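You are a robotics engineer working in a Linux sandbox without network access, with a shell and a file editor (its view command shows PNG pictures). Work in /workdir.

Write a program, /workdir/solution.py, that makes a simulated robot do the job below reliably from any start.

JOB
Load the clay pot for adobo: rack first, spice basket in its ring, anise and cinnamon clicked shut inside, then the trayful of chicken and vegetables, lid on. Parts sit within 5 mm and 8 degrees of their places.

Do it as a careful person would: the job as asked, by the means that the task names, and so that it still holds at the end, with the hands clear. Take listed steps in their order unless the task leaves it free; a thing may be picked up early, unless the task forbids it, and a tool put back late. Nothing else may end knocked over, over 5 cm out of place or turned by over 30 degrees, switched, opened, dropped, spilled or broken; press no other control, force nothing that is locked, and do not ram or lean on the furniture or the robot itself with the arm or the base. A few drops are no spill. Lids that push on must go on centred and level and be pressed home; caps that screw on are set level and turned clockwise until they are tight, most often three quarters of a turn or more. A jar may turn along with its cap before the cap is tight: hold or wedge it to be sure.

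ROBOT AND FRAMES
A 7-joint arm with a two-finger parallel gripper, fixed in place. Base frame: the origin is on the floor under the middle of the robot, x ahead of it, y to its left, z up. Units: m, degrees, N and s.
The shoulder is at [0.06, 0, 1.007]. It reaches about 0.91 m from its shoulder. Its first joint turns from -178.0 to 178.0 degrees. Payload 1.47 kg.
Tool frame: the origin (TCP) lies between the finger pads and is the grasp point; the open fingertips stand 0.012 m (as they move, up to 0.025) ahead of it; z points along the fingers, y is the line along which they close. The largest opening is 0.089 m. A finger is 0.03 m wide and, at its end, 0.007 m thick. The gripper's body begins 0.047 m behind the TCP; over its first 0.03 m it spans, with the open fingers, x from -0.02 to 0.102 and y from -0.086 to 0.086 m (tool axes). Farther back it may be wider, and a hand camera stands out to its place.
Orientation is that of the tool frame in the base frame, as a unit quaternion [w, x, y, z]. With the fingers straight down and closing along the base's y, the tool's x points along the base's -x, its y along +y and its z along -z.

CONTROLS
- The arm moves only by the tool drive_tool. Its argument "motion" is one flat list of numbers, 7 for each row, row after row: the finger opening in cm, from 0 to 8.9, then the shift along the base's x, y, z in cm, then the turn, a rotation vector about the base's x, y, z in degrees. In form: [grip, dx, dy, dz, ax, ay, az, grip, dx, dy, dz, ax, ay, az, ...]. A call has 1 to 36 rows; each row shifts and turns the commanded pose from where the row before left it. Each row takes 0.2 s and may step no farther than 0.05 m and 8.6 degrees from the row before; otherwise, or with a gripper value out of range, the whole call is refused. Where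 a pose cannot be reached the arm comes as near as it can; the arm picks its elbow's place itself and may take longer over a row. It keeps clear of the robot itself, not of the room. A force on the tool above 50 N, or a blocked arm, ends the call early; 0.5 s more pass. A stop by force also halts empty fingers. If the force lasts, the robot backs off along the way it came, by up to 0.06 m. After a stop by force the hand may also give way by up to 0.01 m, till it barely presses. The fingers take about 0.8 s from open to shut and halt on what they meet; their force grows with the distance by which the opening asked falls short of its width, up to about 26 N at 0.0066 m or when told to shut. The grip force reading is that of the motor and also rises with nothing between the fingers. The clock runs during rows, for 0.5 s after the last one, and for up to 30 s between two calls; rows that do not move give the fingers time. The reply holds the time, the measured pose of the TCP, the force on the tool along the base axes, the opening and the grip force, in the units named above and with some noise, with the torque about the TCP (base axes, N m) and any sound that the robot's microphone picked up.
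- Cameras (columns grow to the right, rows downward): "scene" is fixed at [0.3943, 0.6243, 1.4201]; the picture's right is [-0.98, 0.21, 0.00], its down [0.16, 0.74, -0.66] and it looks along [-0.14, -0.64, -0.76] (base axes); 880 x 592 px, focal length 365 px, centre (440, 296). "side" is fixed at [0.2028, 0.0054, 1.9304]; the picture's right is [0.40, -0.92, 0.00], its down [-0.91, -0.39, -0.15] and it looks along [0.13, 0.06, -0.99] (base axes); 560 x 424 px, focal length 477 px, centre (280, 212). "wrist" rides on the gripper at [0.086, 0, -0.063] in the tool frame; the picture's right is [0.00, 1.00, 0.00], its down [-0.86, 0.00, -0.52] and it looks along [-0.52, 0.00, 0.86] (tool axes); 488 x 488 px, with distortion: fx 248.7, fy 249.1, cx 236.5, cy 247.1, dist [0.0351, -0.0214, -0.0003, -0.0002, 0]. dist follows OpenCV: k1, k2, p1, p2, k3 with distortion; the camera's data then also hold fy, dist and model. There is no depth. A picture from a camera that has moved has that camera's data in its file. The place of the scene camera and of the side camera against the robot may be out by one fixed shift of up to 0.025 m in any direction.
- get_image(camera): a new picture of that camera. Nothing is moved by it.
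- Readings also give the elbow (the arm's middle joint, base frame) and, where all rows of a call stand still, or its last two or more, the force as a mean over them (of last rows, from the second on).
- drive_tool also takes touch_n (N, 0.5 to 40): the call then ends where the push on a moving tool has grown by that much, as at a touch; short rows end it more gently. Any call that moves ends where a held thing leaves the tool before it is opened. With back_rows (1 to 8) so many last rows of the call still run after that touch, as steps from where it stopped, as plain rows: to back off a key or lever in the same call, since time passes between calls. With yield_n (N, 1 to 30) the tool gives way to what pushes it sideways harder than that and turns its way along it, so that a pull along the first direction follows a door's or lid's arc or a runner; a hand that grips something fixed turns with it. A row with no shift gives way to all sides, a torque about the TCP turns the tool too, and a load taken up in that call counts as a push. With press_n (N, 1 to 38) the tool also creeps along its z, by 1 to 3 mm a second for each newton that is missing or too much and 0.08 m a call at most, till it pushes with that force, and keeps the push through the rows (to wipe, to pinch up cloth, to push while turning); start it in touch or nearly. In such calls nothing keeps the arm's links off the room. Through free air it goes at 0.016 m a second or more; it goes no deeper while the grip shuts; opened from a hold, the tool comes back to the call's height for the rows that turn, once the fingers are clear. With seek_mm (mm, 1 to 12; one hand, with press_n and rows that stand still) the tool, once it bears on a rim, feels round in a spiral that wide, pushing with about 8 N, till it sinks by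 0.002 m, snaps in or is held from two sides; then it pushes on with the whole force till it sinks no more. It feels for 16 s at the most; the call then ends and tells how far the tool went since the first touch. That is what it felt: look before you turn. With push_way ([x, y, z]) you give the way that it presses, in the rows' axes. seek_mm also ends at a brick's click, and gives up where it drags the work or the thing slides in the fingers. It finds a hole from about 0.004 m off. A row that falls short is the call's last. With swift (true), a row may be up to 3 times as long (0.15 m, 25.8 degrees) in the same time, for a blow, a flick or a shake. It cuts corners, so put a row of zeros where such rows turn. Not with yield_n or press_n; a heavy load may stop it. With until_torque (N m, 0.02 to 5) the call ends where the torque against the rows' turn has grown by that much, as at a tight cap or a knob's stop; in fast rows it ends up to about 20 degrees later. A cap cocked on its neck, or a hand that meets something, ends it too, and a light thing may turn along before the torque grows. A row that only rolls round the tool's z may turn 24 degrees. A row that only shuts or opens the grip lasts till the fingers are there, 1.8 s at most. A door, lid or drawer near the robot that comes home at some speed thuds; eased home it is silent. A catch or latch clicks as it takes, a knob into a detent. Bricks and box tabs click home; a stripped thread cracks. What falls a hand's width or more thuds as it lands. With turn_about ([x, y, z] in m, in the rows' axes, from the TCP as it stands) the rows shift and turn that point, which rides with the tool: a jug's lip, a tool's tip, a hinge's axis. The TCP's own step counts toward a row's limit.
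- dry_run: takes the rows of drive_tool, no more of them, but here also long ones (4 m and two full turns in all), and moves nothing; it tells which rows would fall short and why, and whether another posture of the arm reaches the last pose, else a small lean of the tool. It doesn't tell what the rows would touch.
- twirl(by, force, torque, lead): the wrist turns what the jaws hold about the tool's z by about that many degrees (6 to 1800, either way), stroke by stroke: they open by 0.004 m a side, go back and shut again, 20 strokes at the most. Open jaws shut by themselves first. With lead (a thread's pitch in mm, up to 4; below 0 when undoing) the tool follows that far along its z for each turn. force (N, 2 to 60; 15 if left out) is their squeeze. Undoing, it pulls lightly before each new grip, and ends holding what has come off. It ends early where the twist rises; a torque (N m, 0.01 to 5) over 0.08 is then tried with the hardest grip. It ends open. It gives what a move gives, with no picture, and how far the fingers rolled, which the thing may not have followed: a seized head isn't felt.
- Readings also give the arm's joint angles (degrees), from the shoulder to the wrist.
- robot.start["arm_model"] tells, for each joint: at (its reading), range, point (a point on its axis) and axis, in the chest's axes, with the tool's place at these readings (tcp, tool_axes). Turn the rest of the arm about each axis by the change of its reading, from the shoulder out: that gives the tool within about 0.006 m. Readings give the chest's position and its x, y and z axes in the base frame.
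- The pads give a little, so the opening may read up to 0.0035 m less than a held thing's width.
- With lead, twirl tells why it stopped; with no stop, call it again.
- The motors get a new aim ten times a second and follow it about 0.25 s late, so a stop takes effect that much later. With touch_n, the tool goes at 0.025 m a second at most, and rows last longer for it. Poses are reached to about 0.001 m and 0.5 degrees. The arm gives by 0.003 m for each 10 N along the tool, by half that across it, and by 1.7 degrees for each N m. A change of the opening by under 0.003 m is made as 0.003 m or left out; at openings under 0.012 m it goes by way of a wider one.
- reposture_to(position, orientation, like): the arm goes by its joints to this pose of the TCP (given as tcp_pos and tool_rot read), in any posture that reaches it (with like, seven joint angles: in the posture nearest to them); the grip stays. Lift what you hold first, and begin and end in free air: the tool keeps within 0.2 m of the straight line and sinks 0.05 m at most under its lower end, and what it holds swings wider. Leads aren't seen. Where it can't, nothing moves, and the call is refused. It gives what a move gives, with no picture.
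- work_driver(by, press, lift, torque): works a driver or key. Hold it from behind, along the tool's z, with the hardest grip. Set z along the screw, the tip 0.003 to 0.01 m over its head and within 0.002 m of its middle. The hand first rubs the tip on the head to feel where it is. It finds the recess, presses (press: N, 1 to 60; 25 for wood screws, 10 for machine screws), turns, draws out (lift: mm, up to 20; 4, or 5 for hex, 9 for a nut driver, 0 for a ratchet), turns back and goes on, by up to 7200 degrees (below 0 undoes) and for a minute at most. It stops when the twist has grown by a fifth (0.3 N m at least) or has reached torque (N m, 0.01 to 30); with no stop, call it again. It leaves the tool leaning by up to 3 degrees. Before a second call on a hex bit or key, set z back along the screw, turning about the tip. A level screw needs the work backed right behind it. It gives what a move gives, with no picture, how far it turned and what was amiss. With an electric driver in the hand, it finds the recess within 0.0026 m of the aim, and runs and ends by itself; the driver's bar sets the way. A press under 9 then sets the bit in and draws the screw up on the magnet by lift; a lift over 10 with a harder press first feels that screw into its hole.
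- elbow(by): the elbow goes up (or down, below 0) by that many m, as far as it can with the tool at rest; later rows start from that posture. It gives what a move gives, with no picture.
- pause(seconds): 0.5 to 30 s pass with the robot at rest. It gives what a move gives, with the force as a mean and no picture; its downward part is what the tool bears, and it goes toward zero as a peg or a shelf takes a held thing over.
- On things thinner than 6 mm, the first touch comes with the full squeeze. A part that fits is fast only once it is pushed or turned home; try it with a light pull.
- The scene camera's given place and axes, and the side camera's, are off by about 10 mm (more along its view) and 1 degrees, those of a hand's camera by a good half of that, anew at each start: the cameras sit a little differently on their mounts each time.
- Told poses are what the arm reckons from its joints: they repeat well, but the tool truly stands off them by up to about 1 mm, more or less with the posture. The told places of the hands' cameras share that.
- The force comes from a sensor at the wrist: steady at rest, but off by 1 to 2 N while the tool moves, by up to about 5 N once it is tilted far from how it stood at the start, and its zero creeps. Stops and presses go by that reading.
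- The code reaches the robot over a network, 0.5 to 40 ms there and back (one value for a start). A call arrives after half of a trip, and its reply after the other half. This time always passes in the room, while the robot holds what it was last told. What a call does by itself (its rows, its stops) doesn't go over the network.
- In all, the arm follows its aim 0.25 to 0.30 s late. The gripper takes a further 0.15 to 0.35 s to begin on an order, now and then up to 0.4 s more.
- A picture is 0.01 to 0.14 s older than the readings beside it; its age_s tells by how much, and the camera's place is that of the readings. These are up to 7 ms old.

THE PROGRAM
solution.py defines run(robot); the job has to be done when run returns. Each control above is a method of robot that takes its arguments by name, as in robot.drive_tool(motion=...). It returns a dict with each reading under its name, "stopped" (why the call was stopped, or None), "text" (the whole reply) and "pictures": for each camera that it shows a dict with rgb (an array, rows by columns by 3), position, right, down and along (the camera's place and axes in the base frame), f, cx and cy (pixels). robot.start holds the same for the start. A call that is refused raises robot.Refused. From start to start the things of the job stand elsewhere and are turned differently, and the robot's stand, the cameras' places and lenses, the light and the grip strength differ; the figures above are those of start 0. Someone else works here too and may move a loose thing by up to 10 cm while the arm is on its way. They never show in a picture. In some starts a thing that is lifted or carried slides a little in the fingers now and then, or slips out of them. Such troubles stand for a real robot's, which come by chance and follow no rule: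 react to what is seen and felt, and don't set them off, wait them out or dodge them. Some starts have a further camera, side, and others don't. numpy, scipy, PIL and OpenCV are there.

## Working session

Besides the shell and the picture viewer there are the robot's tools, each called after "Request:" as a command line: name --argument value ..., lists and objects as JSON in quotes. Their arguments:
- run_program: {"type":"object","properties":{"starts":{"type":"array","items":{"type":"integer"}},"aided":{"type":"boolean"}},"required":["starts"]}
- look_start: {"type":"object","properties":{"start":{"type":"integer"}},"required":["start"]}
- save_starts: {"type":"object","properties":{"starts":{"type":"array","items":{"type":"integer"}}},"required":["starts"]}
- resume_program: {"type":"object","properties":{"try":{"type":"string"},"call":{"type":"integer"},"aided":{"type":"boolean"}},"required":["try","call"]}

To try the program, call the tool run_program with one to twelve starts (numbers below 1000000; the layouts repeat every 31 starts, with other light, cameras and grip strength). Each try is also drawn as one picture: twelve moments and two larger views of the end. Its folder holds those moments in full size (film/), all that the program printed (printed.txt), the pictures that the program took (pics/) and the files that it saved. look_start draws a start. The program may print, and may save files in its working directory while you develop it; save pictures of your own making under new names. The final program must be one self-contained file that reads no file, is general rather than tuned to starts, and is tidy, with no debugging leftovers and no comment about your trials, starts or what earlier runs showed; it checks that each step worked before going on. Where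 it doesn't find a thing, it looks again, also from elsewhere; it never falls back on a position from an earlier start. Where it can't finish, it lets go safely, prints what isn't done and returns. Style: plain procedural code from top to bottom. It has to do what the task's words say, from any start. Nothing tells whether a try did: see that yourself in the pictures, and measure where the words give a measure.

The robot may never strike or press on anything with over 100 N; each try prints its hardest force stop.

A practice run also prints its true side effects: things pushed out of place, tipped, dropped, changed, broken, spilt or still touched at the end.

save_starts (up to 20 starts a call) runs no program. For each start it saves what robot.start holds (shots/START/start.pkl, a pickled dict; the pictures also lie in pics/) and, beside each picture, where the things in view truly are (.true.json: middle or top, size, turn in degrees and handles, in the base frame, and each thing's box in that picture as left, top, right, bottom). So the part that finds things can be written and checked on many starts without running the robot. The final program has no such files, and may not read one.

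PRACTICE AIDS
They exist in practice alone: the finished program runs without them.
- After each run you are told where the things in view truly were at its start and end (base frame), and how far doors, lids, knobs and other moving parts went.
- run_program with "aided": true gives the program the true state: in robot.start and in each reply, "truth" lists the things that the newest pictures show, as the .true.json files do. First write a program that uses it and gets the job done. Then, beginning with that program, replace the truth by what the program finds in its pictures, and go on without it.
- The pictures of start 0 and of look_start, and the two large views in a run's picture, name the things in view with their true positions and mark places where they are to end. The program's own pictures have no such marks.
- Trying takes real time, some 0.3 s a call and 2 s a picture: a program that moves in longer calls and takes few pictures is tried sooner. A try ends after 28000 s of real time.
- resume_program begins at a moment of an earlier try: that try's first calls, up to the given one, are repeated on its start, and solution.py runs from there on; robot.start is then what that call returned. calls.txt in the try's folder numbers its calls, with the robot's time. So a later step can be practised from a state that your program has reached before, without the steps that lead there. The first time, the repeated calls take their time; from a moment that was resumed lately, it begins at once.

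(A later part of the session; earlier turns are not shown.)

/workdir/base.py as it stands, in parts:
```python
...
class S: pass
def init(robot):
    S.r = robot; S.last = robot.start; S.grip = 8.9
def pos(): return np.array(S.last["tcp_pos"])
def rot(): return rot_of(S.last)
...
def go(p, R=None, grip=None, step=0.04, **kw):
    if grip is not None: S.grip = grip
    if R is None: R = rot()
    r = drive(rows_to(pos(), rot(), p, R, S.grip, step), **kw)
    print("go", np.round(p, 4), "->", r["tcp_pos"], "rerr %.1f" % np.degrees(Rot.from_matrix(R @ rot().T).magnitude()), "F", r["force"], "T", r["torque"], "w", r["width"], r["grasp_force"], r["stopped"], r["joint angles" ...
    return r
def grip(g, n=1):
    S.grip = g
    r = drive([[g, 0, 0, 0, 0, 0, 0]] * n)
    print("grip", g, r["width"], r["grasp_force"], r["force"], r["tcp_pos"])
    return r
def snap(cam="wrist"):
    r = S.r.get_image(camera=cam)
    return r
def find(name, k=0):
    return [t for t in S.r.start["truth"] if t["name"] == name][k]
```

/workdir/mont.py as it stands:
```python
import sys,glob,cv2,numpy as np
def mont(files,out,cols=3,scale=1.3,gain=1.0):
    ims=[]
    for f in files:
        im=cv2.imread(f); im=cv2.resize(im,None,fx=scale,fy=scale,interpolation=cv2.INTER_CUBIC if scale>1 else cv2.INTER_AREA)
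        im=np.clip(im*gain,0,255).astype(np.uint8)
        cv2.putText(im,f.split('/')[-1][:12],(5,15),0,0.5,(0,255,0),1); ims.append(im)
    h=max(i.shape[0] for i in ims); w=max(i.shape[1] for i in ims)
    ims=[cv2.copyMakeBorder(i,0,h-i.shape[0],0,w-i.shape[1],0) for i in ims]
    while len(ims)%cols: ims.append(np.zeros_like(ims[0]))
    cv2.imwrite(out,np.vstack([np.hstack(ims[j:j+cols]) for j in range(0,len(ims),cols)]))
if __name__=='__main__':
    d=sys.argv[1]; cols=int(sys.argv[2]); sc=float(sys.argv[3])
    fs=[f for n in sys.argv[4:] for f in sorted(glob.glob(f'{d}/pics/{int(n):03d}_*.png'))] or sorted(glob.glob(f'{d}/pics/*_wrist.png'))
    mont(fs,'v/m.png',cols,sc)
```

View /workdir/v/m.png

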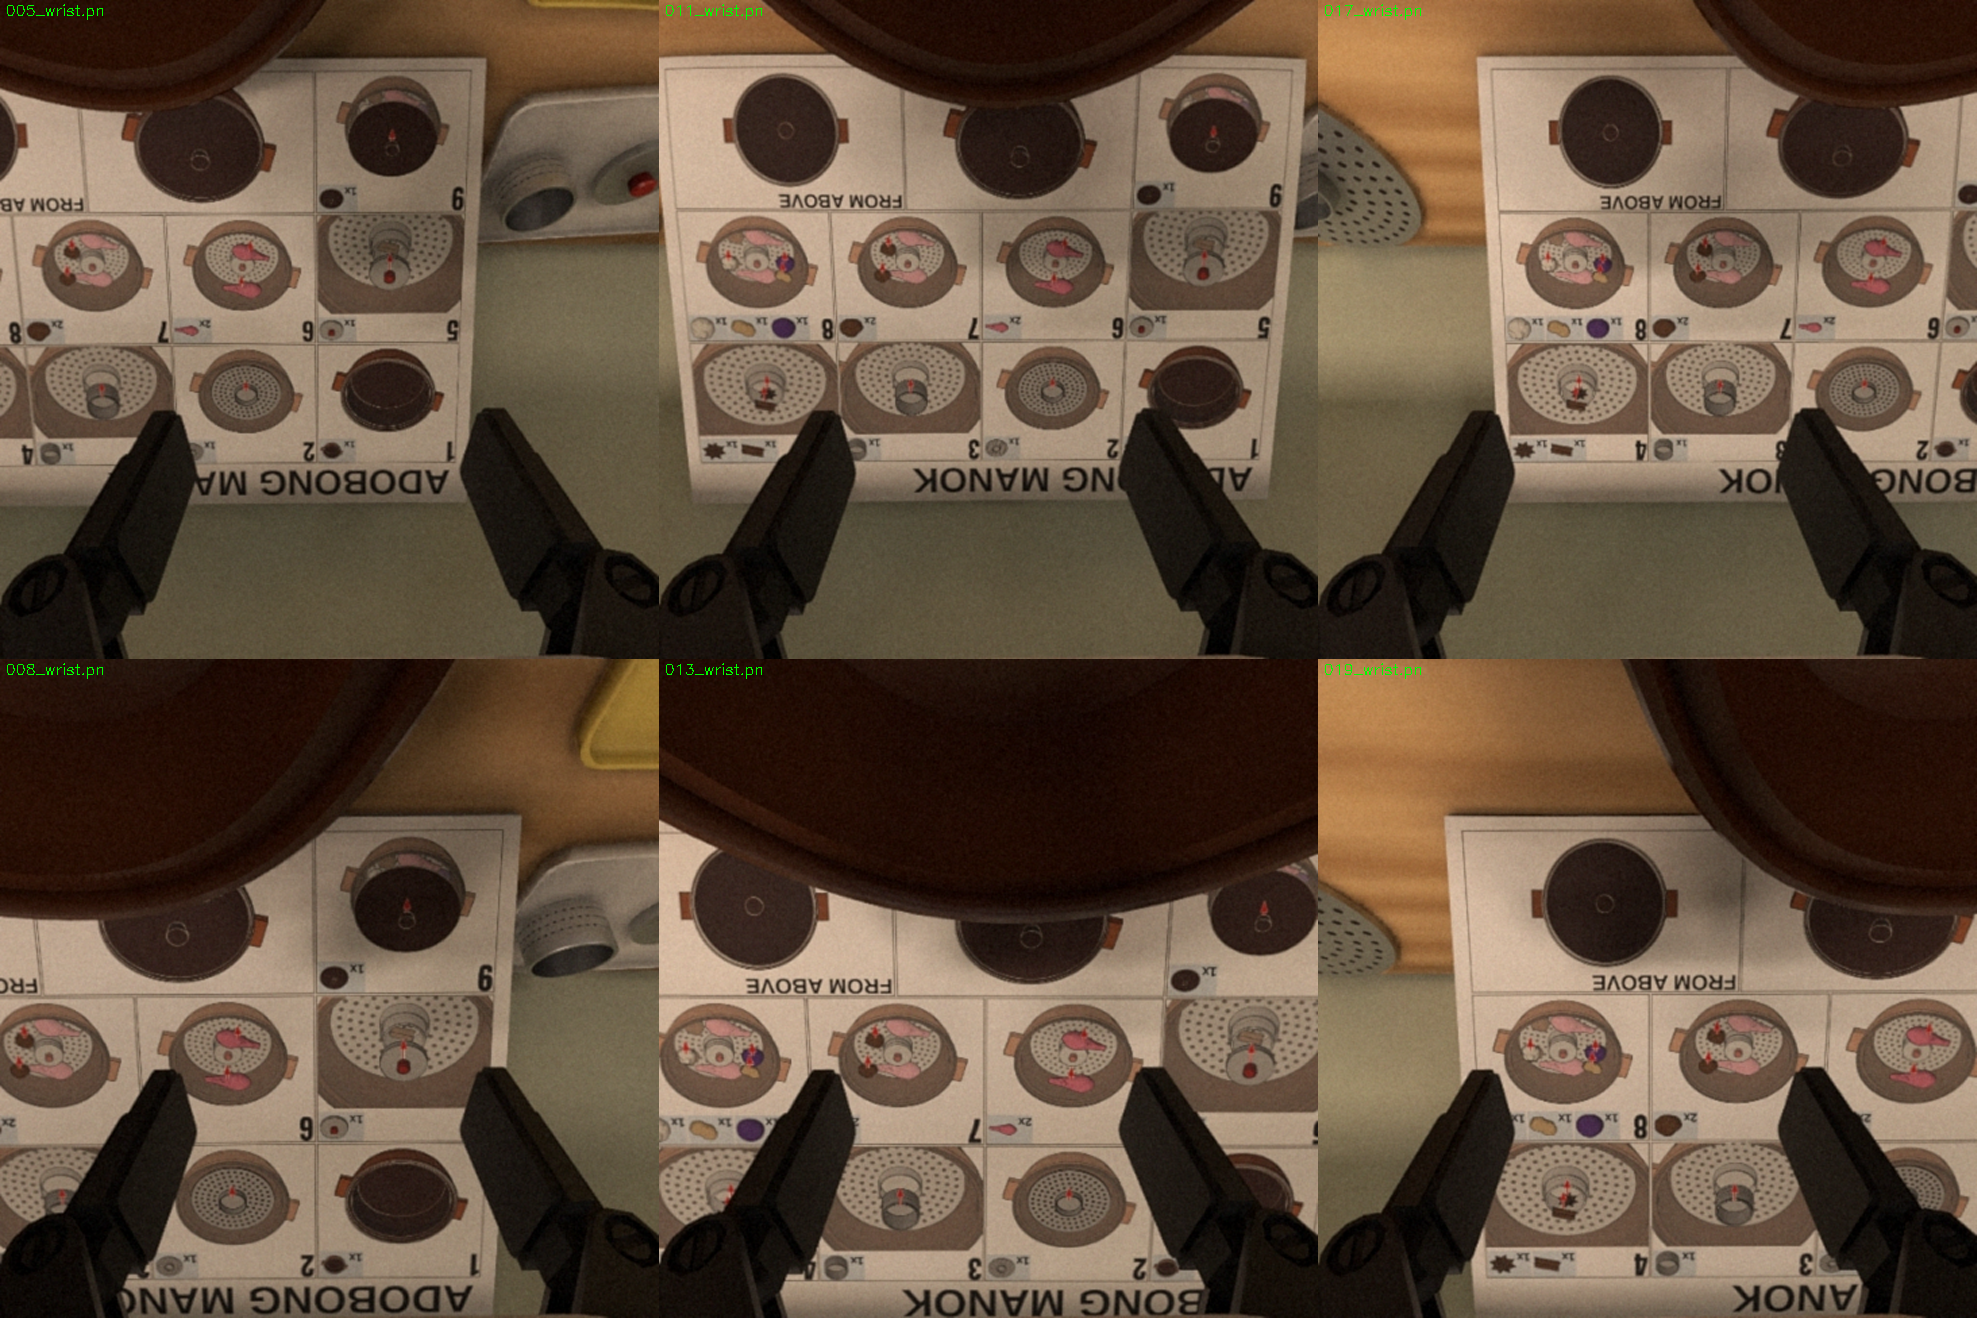

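```bash
cd /workdir; python3 mont.py runs/005_start0 4 1.0 22 25 29 31 34 38 40 42 45 47 49 54
```

```text
(no output)
```

View /workdir/v/m.png

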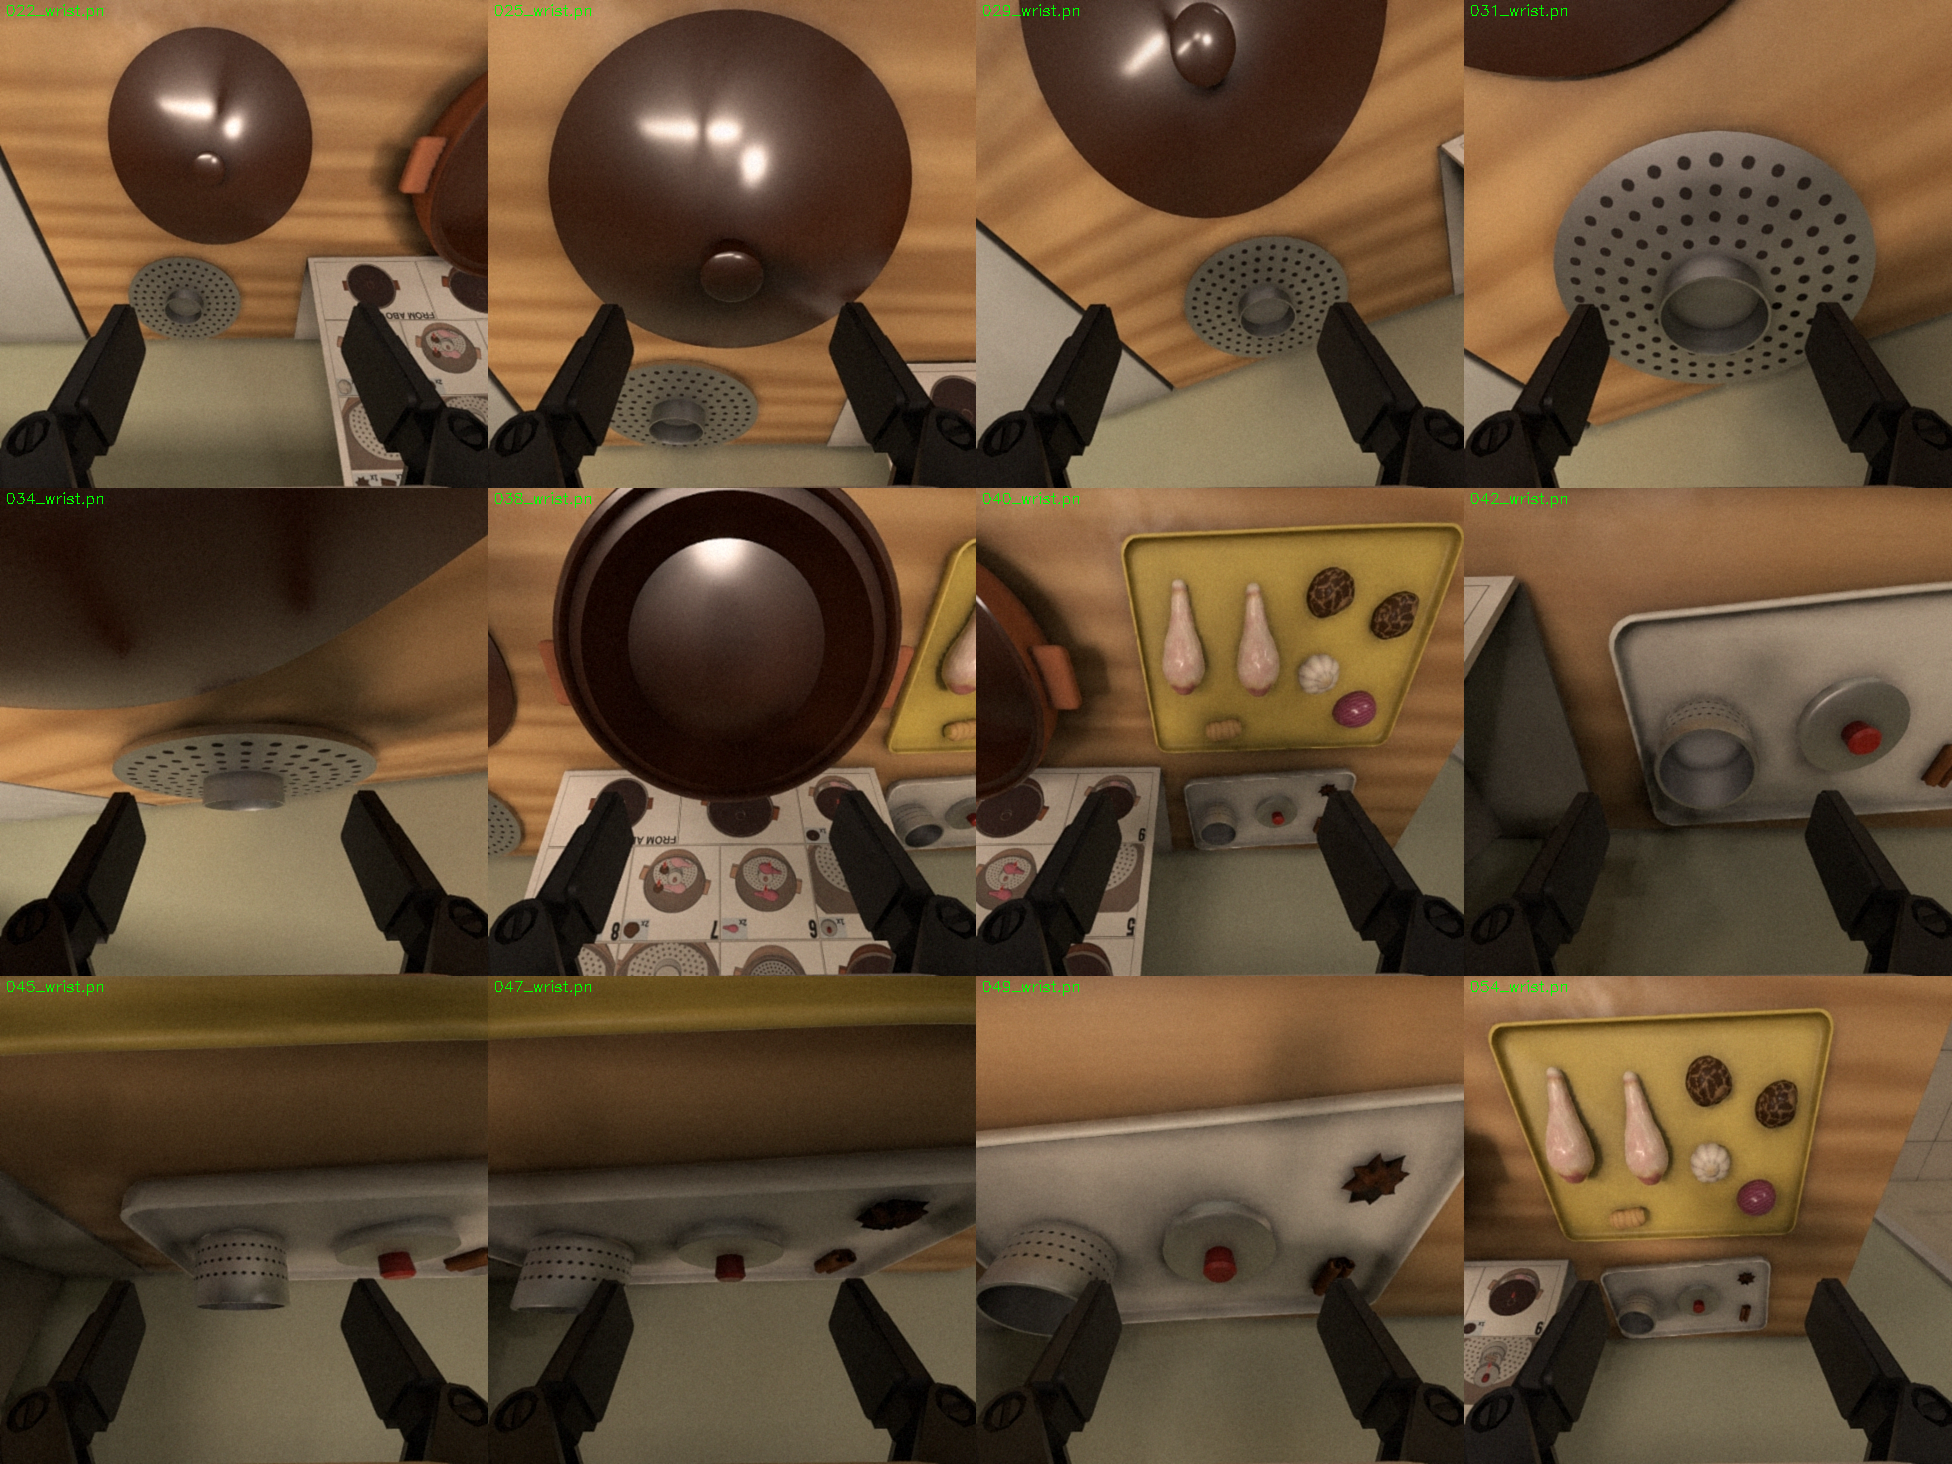

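```bash
cd /workdir; cat > kin.py <<'E'
def spin(vector):
    return cv2.Rodrigues(np.radians(np.asarray(vector, float)))[0]

def arm_chain(model, q):
    R, p = np.eye(3), np.array([0, 0, 1.007])
    points, axes = [], []
    for axis, point, turn in zip(np.array(model["axis"]), np.array(model["point"]), np.array(q) - model["at"]):
        points.append(p + R @ point); axes.append(R @ axis)
        step = spin(axis * turn)
        p, R = p + R @ (point - step @ point), R @ step
    return p + R @ model["tcp"], R @ np.array(model["tool_axes"]).T, np.array(points), np.array(axes)

def ik(model, p, R):
    az = np.degrees(np.arctan2(p[1], p[0] - 0.06))
    roll = (az - np.degrees(np.arctan2(R[1, 1], R[0, 1])) - 90 + 180) % 360 - 180
    q = np.array([az, 20, 0, 80, 0, 70, roll], float)
    free = [0, 1, 3, 4, 5, 6]
    for _ in range(40):
        at, turned, points, axes = arm_chain(model, q)
        miss = np.r_[p - at, 0.2 * Rot.from_matrix(R @ turned.T).as_rotvec()]
        if np.linalg.norm(miss) < 2e-4:
            q[6] = (q[6] + 180) % 360 - 180
            return q
        J = np.vstack([np.cross(axes, at - points).T, 0.2 * axes.T])[:, free]
        step = np.degrees(J.T @ np.linalg.solve(J @ J.T + 1e-5 * np.eye(6), miss))
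        q[free] += step * min(1, 20 / np.abs(step).max())
    return None

def hand(heading, lean=0.0, roll=0.0):
    """Fingers down, leaning toward heading; camera on the heading's side at roll 0."""
    return spin([0, 0, heading]) @ spin([0, -lean, 0]) @ np.diag([1.0, -1.0, -1.0]) @ spin([0, 0, roll])
E
cat base.py kin.py > lib0.py; python3 -c "
from lib0 import *
import pickle
s=pickle.load(open('shots/0/start.pkl','rb')); m=s['arm_model']
print(arm_chain(m,[111.7, -90.7, -81.5, 61.1, -95.1, 97.0, -157.4])[0], '0.6196, -0.3857, 0.8004')
np.set_printoptions(precision=1,suppress=True)
for r in (0.34,0.42,0.7,0.72,0.75,0.78,0.8,0.82,0.84,0.86,0.87):
  for z in (0.77,0.87):
    for lean in range(0,70,3):
        q=ik(m,np.array([0.06+r,0,z]),hand(0,lean))
        if q is not None: print(r,z,lean,q); break
for h in (0,45,90,135):
  for lean in (20,45):
    print(h,lean,ik(m,np.array([0.06+0.36,0,0.778]),hand(h,lean)),ik(m,np.array([0.06+0.36,0,0.9]),hand(h,lean)))
"
cat > geo.py <<'E'
import json,numpy as np,cv2
def load(path):
    c=json.load(open(path+'.json')); c['rgb']=cv2.imread(path+'.png')[:,:,::-1].copy(); return c
def ray(c,uv):
    K=np.array([[c['f'],0,c['cx']],[0,c.get('fy',c['f']),c['cy']],[0,0,1.]])
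    n=cv2.undistortPoints(np.array(uv,float).reshape(-1,1,2),K,np.array(c.get('dist',[0]*5),float)).reshape(-1,2)
    return np.c_[n,np.ones(len(n))]@np.array([c['right'],c['down'],c['along']])
def onz(c,uv,z):
    d=ray(c,uv); p=np.array(c['position']); return p+d*((z-p[2])/d[:,2])[:,None]
def tri(obs):
    A=np.zeros((3,3));b=np.zeros(3)
    for c,uv in obs:
        d=ray(c,uv)[0];d/=np.linalg.norm(d);M=np.eye(3)-np.outer(d,d);A+=M;b+=M@np.array(c['position'])
    return np.linalg.solve(A,b)
E
python3 -c "
from geo import *
np.set_printoptions(precision=3,suppress=True)
P='runs/005_start0/pics/'
a,b,c=[load(P+n+'_wrist') for n in ('005','011','017')]
s=1.35
print(tri([(a,(486/s,58/s)),(b,((1305-659)/s,60/s))]), tri([(b,((1270-659)/s,498/s)),(load(P+'000_scene'),(171.5,314.5))]),tri([(b,((692-659)/s,503/s)),(load(P+'000_scene'),(221,167))]))
print(onz(b,[((1305-659)/s,60/s),((661-659)/s,57/s)],0.74))
w=load(P+'029_wrist'); print(onz(w,[(1172-976,388),(1464-976,293),(0,222)],0.74))
w=load(P+'054_wrist'); print(onz(w,[(1830-1464,1285-976),(1900-1464,1150-976),(1780-1464,1337-976)],0.74))
w=load(P+'000_scene'); print(onz(w,[(407,164),(531,578),(262,180),(190,590)],0.74))
"
```

```text
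[ 0.61973557 -0.38580686  0.80047443] 0.6196, -0.3857, 0.8004
0.34 0.77 0 [  0.    0.6   0.  155.7  -0.   23.6   0. ]
0.34 0.87 0 [  0.  -16.7   0.  151.4  -0.   45.3   0. ]
0.42 0.77 0 [  0.   12.3   0.  139.5  -0.   28.2   0. ]
0.42 0.87 0 [  0.   -1.4   0.  135.9  -0.   45.5   0. ]
0.7 0.77 0 [ 0.  61.6  0.  54.8 -0.  63.6  0. ]
0.7 0.87 0 [ 0.  56.3  0.  47.9 -0.  75.8  0. ]
0.72 0.77 0 [ 0.  71.4  0.  36.9 -0.  71.7  0. ]
0.72 0.87 3 [ 0. 60.  0. 42. -0. 75.  0.]
0.75 0.77 6 [ 0.  77.8  0.  26.6 -0.  69.6  0. ]
0.75 0.87 9 [ 0.  63.3  0.  37.8 -0.  69.9  0. ]
0.78 0.77 15 [ 0.  73.   0.  38.5 -0.  53.5  0. ]
0.78 0.87 15 [ 0.  69.   0.  29.6 -0.  66.4  0. ]
0.8 0.77 21 [ 0.  73.4  0.  40.4 -0.  45.2  0. ]
0.8 0.87 21 [ 0.  66.3  0.  36.9 -0.  55.7  0. ]
0.82 0.77 27 [ 0.  75.6  0.  39.2 -0.  38.2  0. ]
0.82 0.87 27 [ 0.  66.5  0.  39.5 -0.  47.   0. ]
0.84 0.77 33 [ 0.  80.1  0.  34.2 -0.  32.7  0. ]
0.84 0.87 33 [ 0.  68.5  0.  39.1 -0.  39.4  0. ]
0.86 0.77 42 [ 0.  84.2  0.  31.9 -0.  21.8  0. ]
0.86 0.87 39 [ 0.  73.1  0.  34.3 -0.  33.7  0. ]
0.87 0.77 48 [ 0.  89.2  0.  26.6 -0.  16.1  0. ]
0.87 0.87 42 [ 0.  77.9  0.  27.2 -0.  32.9  0. ]
0 20 [  0.   -0.2   0.  167.2   0.1  -7.   -0.1] [  0.  -28.9   0.  163.   -0.   25.8   0. ]
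0 45 [  0.   26.1   0.  173.9   0.  -65.    0. ] [  0.  -28.6   0.  181.3  -0.  -17.7   0. ]
45 20 [   0.6   -0.     0.   157.1   59.4   16.1 -101. ] [ -6.3 -24.1   0.  156.3  25.8  37.8 -70.5]
45 45 [ -14.8    2.8    0.   157.8   99.3   38.3 -152.3] [ -16.   -25.4    0.   162.3   69.3   41.4 -115.2]
90 20 [  -7.6    4.8    0.   147.8   35.7   35.5 -128.4] [ -10.5  -13.2    0.   143.3   23.9   56.1 -115.1]
90 45 [ -21.4   15.7    0.   138.6   50.7   58.3 -151.7] [ -23.6   -2.4    0.   137.5   42.8   72.5 -137.3]
135 20 [  -6.2   11.     0.   137.4   16.6   48.6 -154.1] [  -7.3   -3.7    0.   131.5   13.    68.8 -148.8]
135 45 [ -13.5   28.1    0.   117.2   22.3   76.2 -162.2] [ -14.4   14.7    0.   113.9   21.1   92.  -156.6]
[0.552 0.228 0.739] [0.7   0.227 1.004] [ 0.702 -0.194  1.005]
[[ 0.552  0.228  0.74 ]
 [ 0.552 -0.192  0.74 ]]
[[ 0.732 -0.585  0.74 ]
 [ 0.742 -0.181  0.74 ]
 [ 0.403 -0.587  0.74 ]]
[[0.607 0.593 0.74 ]
 [0.407 0.615 0.74 ]
 [0.731 0.539 0.74 ]]
[[ 0.248 -0.591  0.74 ]
 [ 0.255  0.615  0.74 ]
 [ 0.747 -0.593  0.74 ]
 [ 0.743  0.522  0.74 ]]
```

```bash
cd /workdir; cat >> kin.py <<'E'

def quat(R):
    x, y, z, w = Rot.from_matrix(R).as_quat()
    return [float(w), float(x), float(y), float(z)]
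def jump(p, R):
    q = ik(S.r.start["arm_model"], np.array(p, float), R)
    t0 = S.last["t"]
    S.last = r = S.r.reposture_to(position=[float(v) for v in p], orientation=quat(R), like=[float(v) for v in q])
    print("jump", np.round(p, 4), "->", r["tcp_pos"], "rerr %.1f" % np.degrees(Rot.from_matrix(R @ rot().T).magnitude()), np.round(q), r["joint angles"], r["stopped"], "dt %.1f" % (r["t"] - t0), r["force"])
def pause(s=0.5):
    S.last = S.r.pause(seconds=s)
    return S.last
E
cat > e2.py <<'E'
def run(robot):
    init(robot)
    jump([0.45,0.1,1.05], hand(0,30))
    print(S.last["text"])
    pause(); print(S.last["text"]); snap()
    n=np.array([-0.873,0,0.488]); up=np.array([0.488,0,0.873])
    grip(6.0)
    R=hand(0,60,90)
    print(R)
    side=R[1,0]
    def at(y,s,d): return np.array([0.552,y-side*0.075,0.74])+up*s+n*d
    jump(at(0.07,0.16,0.10),R)
    for y in (0.07,-0.033,-0.135):
        for dy,ds in ((0,0),(0.003,0.002),(-0.003,0.004),(0.006,0.006)):
            go(at(y+dy,0.145+ds,0.036),R); snap()
    go(at(-0.135,0.225,0.036),R); snap()
    go(at(-0.033,0.225,0.036),R); snap()
    go(at(0.0,0.2,0.1),R)
    print(robot.dry_run(motion=[8.9,40,0,0,0,0,0]))
E
cat base.py kin.py e2.py > solution.py
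```

```text
(no output)
```

Request:
run_program --starts '[0]' --aided true

```text
start 0: the program ran to its end; ended at 24 s after 35 calls; force stops 0; side effects: none; picture: runs/006_start0/film.png
truly, at the start (base frame, m): clay pot middle [0.404, 0.024, 0.781], turned -91.0 degrees; braising rack middle [0.642, -0.395, 0.753], turned 90.0 degrees; spice basket middle [0.645, 0.304, 0.763], turned 95.0 degrees; clay pot lid middle [0.402, -0.334, 0.767], turned 89.0 degrees; large star anise middle [0.593, 0.464, 0.748], turned -75.0 degrees; thick cinnamon quill middle [0.667, 0.468, 0.749], turned 93.0 degrees; plump drumstick middle [0.384, 0.268, 0.762], turned -35.0 degrees; plump drumstick middle [0.387, 0.341, 0.762], turned -28.0 degrees; large shiitake cap middle [0.345, 0.406, 0.755], turned -88.0 degrees; large shiitake cap middle [0.365, 0.472, 0.755], turned -18.0 degrees; small garlic head middle [0.419, 0.408, 0.763], turned -88.0 degrees; ginger chunk middle [0.488, 0.311, 0.753], turned -59.0 degrees; red onion half middle [0.465, 0.465, 0.756], turned -58.0 degrees; spice basket lid middle [0.637, 0.394, 0.755], turned 95.0 degrees; yellow tray middle [0.408, 0.368, 0.747], turned -88.0 degrees
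truly, at the end (base frame, m): clay pot middle [0.404, 0.024, 0.781], turned -91.0 degrees; braising rack middle [0.642, -0.395, 0.753], turned 90.0 degrees; spice basket middle [0.645, 0.304, 0.763], turned 95.0 degrees; clay pot lid middle [0.402, -0.334, 0.767], turned 89.0 degrees; large star anise middle [0.593, 0.464, 0.748], turned -75.0 degrees; thick cinnamon quill middle [0.667, 0.468, 0.749], turned 93.0 degrees; plump drumstick middle [0.384, 0.268, 0.762], turned -35.0 degrees; plump drumstick middle [0.387, 0.341, 0.762], turned -28.0 degrees; large shiitake cap middle [0.345, 0.406, 0.755], turned -88.0 degrees; large shiitake cap middle [0.365, 0.472, 0.755], turned -18.0 degrees; small garlic head middle [0.419, 0.408, 0.763], turned -88.0 degrees; ginger chunk middle [0.488, 0.311, 0.753], turned -59.0 degrees; red onion half middle [0.465, 0.465, 0.756], turned -58.0 degrees; spice basket lid middle [0.637, 0.394, 0.755], turned 95.0 degrees; leaflet middle [0.647, 0.015, 0.873], turned -90.0 degrees; white tray middle [0.639, 0.38, 0.747], turned -85.0 degrees
short': 'row 1 (row 1: the arm is stretched; short by 0.099 m and 0.0 degrees; no clear posture reaches the last pose from here)', 'truth': [{'name': 'clay pot', 'centre': [0.404, 0.024, 0.781], 'size': [0.304, 0.262, 0.083], 'yaw': -91.0, 'tilt': 0, 'foot_top_z': [0.74, 0.823]}, {'name': 'braising rack', 'centre': [0.642, -0.395, 0.753], 'size': [0.192, 0.192, 0.026], 'yaw': 90.0, 'tilt': 0, 'foot_top_z': [0.74, 0.766]}, {'name': 'spice basket', 'centre': [0.645, 0.304, 0.763], 'size': [0.056, 0.056, 0.038], 'yaw': 95.0, 'tilt': 0, 'foot_top_z': [0.744, 0.782]}, {'name': 'clay pot lid', 'centre': [0.402, -0.334, 0.767], 'size': [0.246, 0.246, 0.053], 'yaw': 89.0, 'tilt': 0, 'foot_top_z': [0.74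, 0.793]}, {'name': 'large star anise', 'centre': [0.593, 0.464, 0.748], 'size': [0.028, 0.028, 0.009], 'yaw': -75.0, 'tilt': 0, 'foot_top_z': [0.744, 0.753]}, {'name': 'thick cinnamon quill', 'centre': [0.667, 0.468, 0.749], 'size': [0.01, 0.015, 0.031], 'yaw': 93.0, 'tilt': 90, 'foot_top_z': [0.744, 0.754]}, {'name': 'plump drumstick', 'centre': [0.384, 0.268, 0.762], 'size': [0.038, 0.042, 0.104], 'yaw': -35.0, 'tilt': 86, 'foot_top_z': [0.738, 0.786]}, {'name': 'plump drumstick', 'centre': [0.387, 0.341, 0.762], 'size': [0.038, 0.042, 0.104], 'yaw': -28.0, 'tilt': 86, 'foot_top_z': [0.738, 0.786]}, {'name': 'large shiitake cap', 'centre': [0.345, 0.406, 0.755], 'size': [0.043, 0.041, 0.021], 'yaw': -88.0, 'tilt': 0, 'foot_top_z': [0.744, 0.765]}, {'name': 'large shiitake cap', 'centre': [0.365, 0.472, 0.755], 'size': [0.043, 0.041, 0.021], 'yaw': -18.0, 'tilt': 0, 'foot_top_z': [0.744, 0.765]}, {'name': 'small garlic head', 'centre': [0.419, 0.408, 0.763], 'size': [0.041, 0.041, 0.039], 'yaw': -88.0, 'tilt': 0, 'foot_top_z': [0.744, 0.783]}, {'name': 'ginger chunk', 'centre': [0.488, 0.311, 0.753], 'size': [0.019, 0.026, 0.042], 'yaw': -59.0, 'tilt': 90, 'foot_top_z': [0.744, 0.763]}, {'name': 'red onion half', 'centre': [0.465, 0.465, 0.756], 'size': [0.048, 0.046, 0.025], 'yaw': -58.0, 'tilt': 0, 'foot_top_z': [0.744, 0.769]}, {'name': 'spice basket lid', 'centre': [0.637, 0.394, 0.755], 'size': [0.062, 0.062, 0.023], 'yaw': 95.0, 'tilt': 0, 'foot_top_z': [0.744, 0.767]}, {'name': 'leaflet', 'centre': [0.647, 0.015, 0.873], 'size': [0.42, 0.193, 0.265], 'yaw': -90.0, 'tilt': 0, 'foot_top_z': [0.74, 1.005]}, {'name': 'white tray', 'centre': [0.639, 0.38, 0.747], 'size': [0.24, 0.15, 0.014], 'yaw': -85.0, 'tilt': 0, 'foot_top_z': [0.74, 0.754]}], 'pictures': {}}
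```

```bash
cd /workdir; cut -c1-200 runs/006_start0/printed.txt | grep -v '^go' | head -50; python3 -c "
from geo import *
import glob
n=np.array([-0.873,0,0.488]); up=np.array([0.488,0,0.873])
fs=sorted(glob.glob('runs/006_start0/pics/*_wrist.png'))[2:]
def rect(c,y,s,px=0.00011,N=900):
    g=(np.arange(N)-N/2)*px
    P=np.array([0.552,y,0.74])+up*s+g[None,:,None]*np.array([0,-1,0])-g[:,None,None]*up
    Q=(P-c['position'])@np.array([c['right'],c['down'],c['along']]).T
    x,y=Q[...,0]/Q[...,2],Q[...,1]/Q[...,2]; r2=x*x+y*y; k=1+c['dist'][0]*r2+c['dist'][1]*r2*r2
    return cv2.remap(c['rgb'],(x*k*c['f']+c['cx']).astype('f'),(y*k*c['fy']+c['cy']).astype('f'),cv2.INTER_CUBIC)
out=[]
for j,y in enumerate((0.07,-0.033,-0.135)):
    ims=[rect(load(f[:-4]),y,0.14).astype('f') for f in fs[4*j:4*j+4]]
    acc=ims[0].copy()
    for im in ims[1:]:
        W=np.eye(2,3,dtype='f'); cv2.findTransformECC(ims[0].mean(2)[150:750,150:750].copy(),im.mean(2)[150:750,150:750].copy(),W,cv2.MOTION_TRANSLATION)
        acc+=cv2.warpAffine(im,W,(900,900),flags=cv2.INTER_CUBIC|cv2.WARP_INVERSE_MAP)
    acc/=4; acc=acc+0.8*(acc-cv2.GaussianBlur(acc,(0,0),4)); acc*=225/np.percentile(acc.reshape(-1,3),90,axis=0)
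    out.append(np.clip(acc,0,255).astype('u1')); cv2.imwrite(f'v/step{6+j}.png',out[-1][:,:,::-1])
a=rect(load(fs[12][:-4]),-0.135,0.225).astype('f'); a*=225/np.percentile(a.reshape(-1,3),90,axis=0); out.append(np.clip(a,0,255).astype('u1'))
cv2.imwrite('v/a.png',np.vstack([np.hstack(out[:2]),np.hstack(out[2:])])[:,:,::-1])
"
```

```text
jump [0.45 0.1  1.05] -> [0.45, 0.0993, 1.0497] rerr 0.2 [ 18. -36.   0. 146. -13.  42.  26.] [17.3, -36.3, 0.4, 146.5, -12.8, 41.5, 25.3] None dt 3.4 [0.1, -0.1, -0.1]
t: 3.4
tcp_pos: [0.45, 0.0993, 1.0497]
tool_rot: [-0.001, 0.965, 0.0, 0.26]
force: [0.1, -0.1, -0.1]
torque: [0.03, 0.0, 0.02]
width: 0.0889
grasp_force: 0.0
joint angles: [17.3, -36.3, 0.4, 146.5, -12.8, 41.5, 25.3]
elbow: [-0.065, -0.0389, 1.2741]
chest position: [0.0001, 0.0, 1.007]
chest axes: [[1.0, 0.0, 0.0], [0.0, 1.0, 0.0], [0.0, 0.0, 1.0]]
t: 4.4
tcp_pos: [0.45, 0.0996, 1.0499]
tool_rot: [-0.001, 0.966, 0.0, 0.26]
force: [0.3, 0.0, -0.1]
mean force: [0.22, -0.07, 0.02]
torque: [0.0, 0.03, 0.01]
width: 0.0889
grasp_force: 0.0
joint angles: [17.4, -36.3, 0.4, 146.5, -12.9, 41.5, 25.2]
elbow: [-0.065, -0.0389, 1.2741]
chest position: [0.0001, 0.0, 1.007]
chest axes: [[1.0, 0.0, 0.0], [0.0, 1.0, 0.0], [0.0, 0.0, 1.0]]
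grip 6.0 0.0601 0.1 [0.4, -0.1, 0.0] [0.45, 0.0996, 1.0499]
[[ 3.06161700e-17 -5.00000000e-01  8.66025404e-01]
 [-1.00000000e+00 -6.12323400e-17  0.00000000e+00]
 [ 5.30287619e-17 -8.66025404e-01 -5.00000000e-01]]
jump [0.5428 0.145  0.9285] -> [0.5431, 0.1447, 0.9286] rerr 0.2 [  19.   -5.    0.  142. -133.   22. -125.] [15.2, -5.0, 3.3, 141.9, -133.9, 21.9, -124.2] None dt 3.7 [0.1, -0.2, -0.1]
{'stopped': None, 'text': 'would fall short: row 1 (row 1: the arm is stretched; short by 0.099 m and 0.0 degrees; no clear posture reaches the last pose from here)', 'would fall short': 'row 1 (row 1
```

View /workdir/v/a.png

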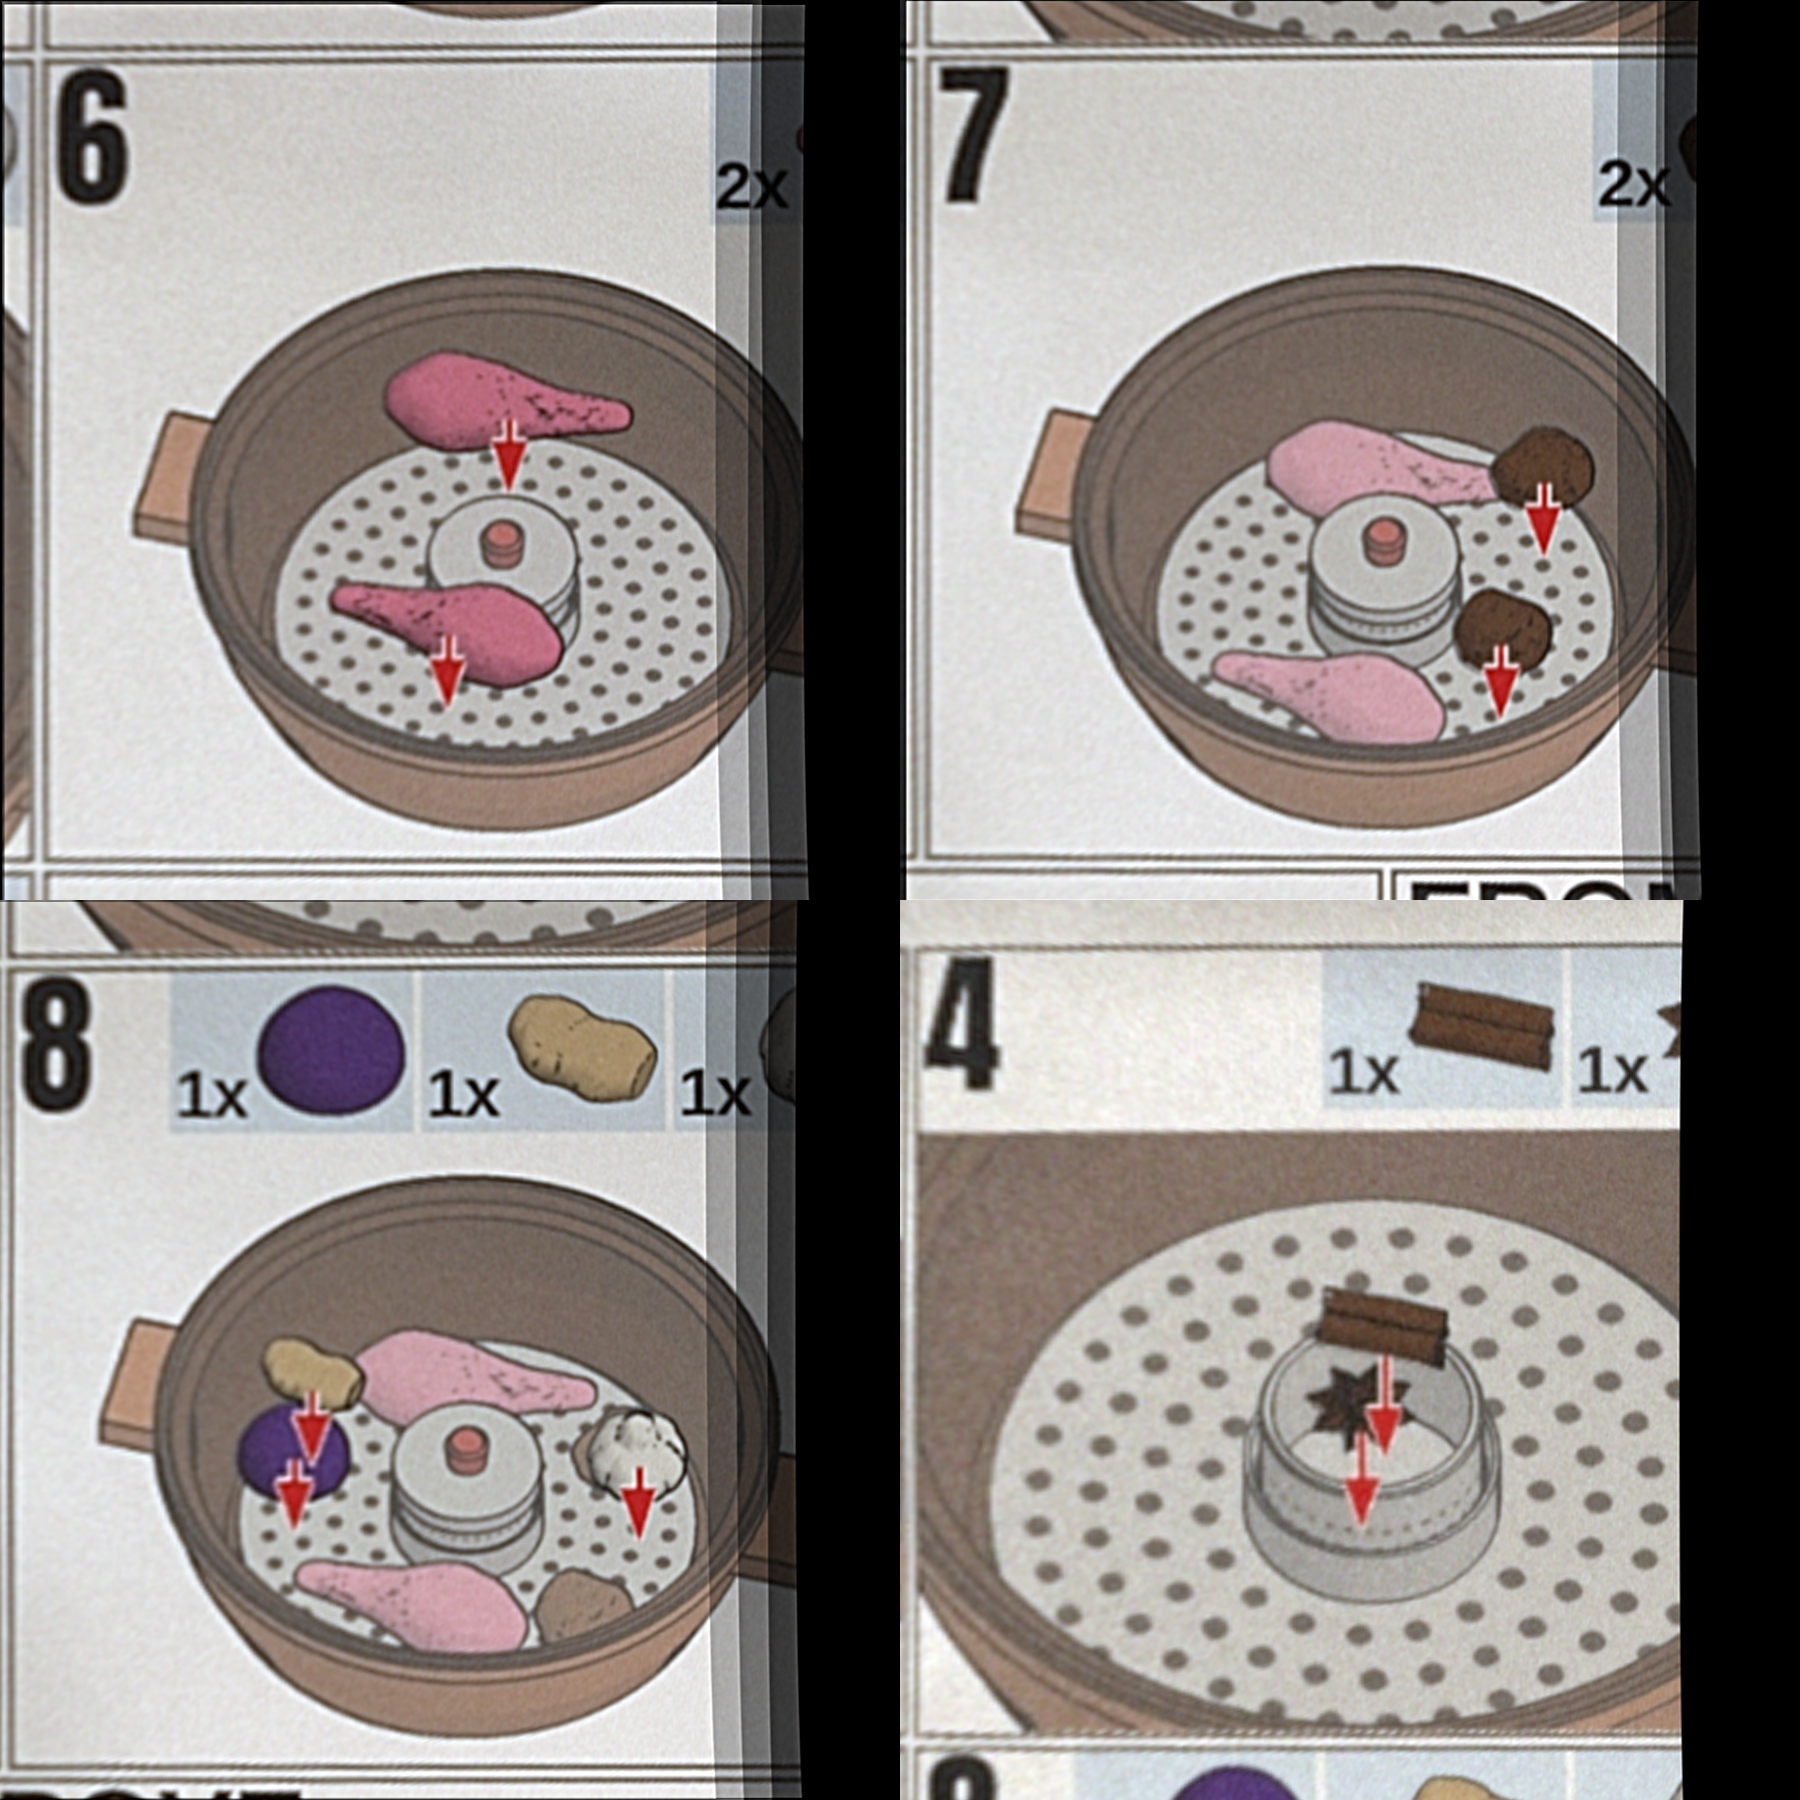

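```bash
cd /workdir; cat > e3.py <<'E'
def tr(name,k=0):
    r=snap("side"); a=[t for t in r["truth"] if t["name"]==name]
    if not a: r=snap("wrist"); a=[t for t in r["truth"] if t["name"]==name]
    print("TRUTH",[(t["name"],t["centre"],t["yaw"],t["tilt"],t["foot_top_z"]) for t in a])
def run(robot):
    init(robot)
    c=robot.start["pictures"]["scene"]
    z=np.array(c["down"]); p=np.array(c["position"])+0.45*np.array(c["along"])+0.13*z
    for x in (np.array(c["right"]),-np.array(c["along"])):
        R=Rot.from_matrix(np.array([x,np.cross(z,x),z]).T).as_matrix()
        jump(p,R); grip(8.9); snap("scene")
    for g in (6,4,2,0):
        grip(g); pause(); snap("scene"); snap("wrist")
    grip(8.9)
    rack=np.array(find("braising rack")["centre"]); pot=np.array(find("clay pot")["centre"])
    az=np.degrees(np.arctan2(rack[1],rack[0]-0.06))
    jump([0.45,0,1.1],hand(0,15))
    R=hand(az,15)
    jump([rack[0]-0.03,rack[1]+0.02,0.90],R); pause(); snap()
    go([rack[0],rack[1],0.82],R); pause(); snap(); print(S.last["mean force"])
    go([rack[0],rack[1],0.772],R,touch_n=5); snap()
    grip(0); pause(); snap(); print(S.last["mean force"])
    go([rack[0],rack[1],0.80],R); pause(); snap(); print(S.last["mean force"],S.last["torque"]); tr("braising rack")
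    go([0.5,-0.3,0.88],R)
    go([pot[0],pot[1],0.88],R); pause(); snap(); tr("braising rack")
    go([pot[0],pot[1],0.80],R); pause(); snap()
    go([pot[0],pot[1],0.77],R,touch_n=4,step=0.003); print(S.last["text"]); pause(); snap()
    grip(8.9); go([pot[0],pot[1],0.88],R); pause(); snap(); tr("braising rack")
    b=np.array(find("spice basket")["centre"])
    R=hand(90,0)
    jump([0.55,0.33,0.95],R)
    go([b[0],b[1],0.84],R,7.5); pause(); snap(); print(S.last["mean force"])
    go([b[0],b[1],0.787],R,touch_n=5); 
    grip(0); pause(); snap()
    go([b[0]-0.02,b[1]+0.02,0.88],R); pause(); snap(); print(S.last["mean force"]); tr("spice basket")
    go([pot[0]+0.03,0.3,0.88],R)
    go([pot[0],pot[1],0.88],R); pause(); snap(); tr("spice basket")
    go([pot[0],pot[1],0.83],R); pause(); snap()
    go([pot[0],pot[1],0.785],R,touch_n=4,step=0.003); print(S.last["text"]); pause(); snap()
    grip(7.5); go([pot[0],pot[1],0.85],R); pause(); snap(); tr("spice basket")
    b=np.array(find("spice basket lid")["centre"])
    R=hand(40,10)
    go([pot[0],pot[1],0.9],R)
    jump([b[0]-0.03,b[1]-0.02,0.88],R); 
    go([b[0],b[1],0.82],R,4); pause(); snap()
    go([b[0],b[1],0.76],R,touch_n=3,step=0.003)
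    go(pos()+[0,0,0.002],R)
    grip(0); pause(); snap()
    go([b[0]-0.02,b[1],0.88],R); pause(); snap(); tr("spice basket lid")
    go([pot[0],pot[1],0.88],R); pause(); snap(); tr("spice basket lid")
    go([pot[0],pot[1],0.84],R); pause(); snap()
    go([pot[0],pot[1],0.80],R,touch_n=3,step=0.003); print(S.last["text"]); pause(); snap(); tr("spice basket lid")
    for k in range(3):
        go(pos()-[0,0,0.012],R,touch_n=10,step=0.002); print(S.last["text"]); pause(); print(S.last["mean force"],pos())
    snap(); grip(4); go([pot[0],pot[1],0.88],R); pause(); snap(); tr("spice basket lid"); tr("spice basket")
    b=np.array(find("clay pot lid")["centre"])
    R=hand(-30,0)
    jump([b[0],b[1],0.9],R); grip(7); pause(); snap()
    go([b[0],b[1],0.83],R); go([b[0],b[1],0.77],R,touch_n=3,step=0.003)
    go(pos()+[0,0,0.005],R)
    grip(0); pause(); snap()
    go([b[0],b[1],0.90],R); pause(); snap(); print(S.last["mean force"]); tr("clay pot lid")
    go([pot[0],pot[1],0.90],R); pause(); snap(); tr("clay pot lid")
    go([pot[0],pot[1],0.84],R,touch_n=8,step=0.003); print(S.last["text"]); pause(); snap()
    grip(7); go([pot[0],pot[1],0.98],R); pause(); snap(); tr("clay pot lid")
    print("."*3000)
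E
cat base.py kin.py e3.py > solution.py
```

```text
(no output)
```

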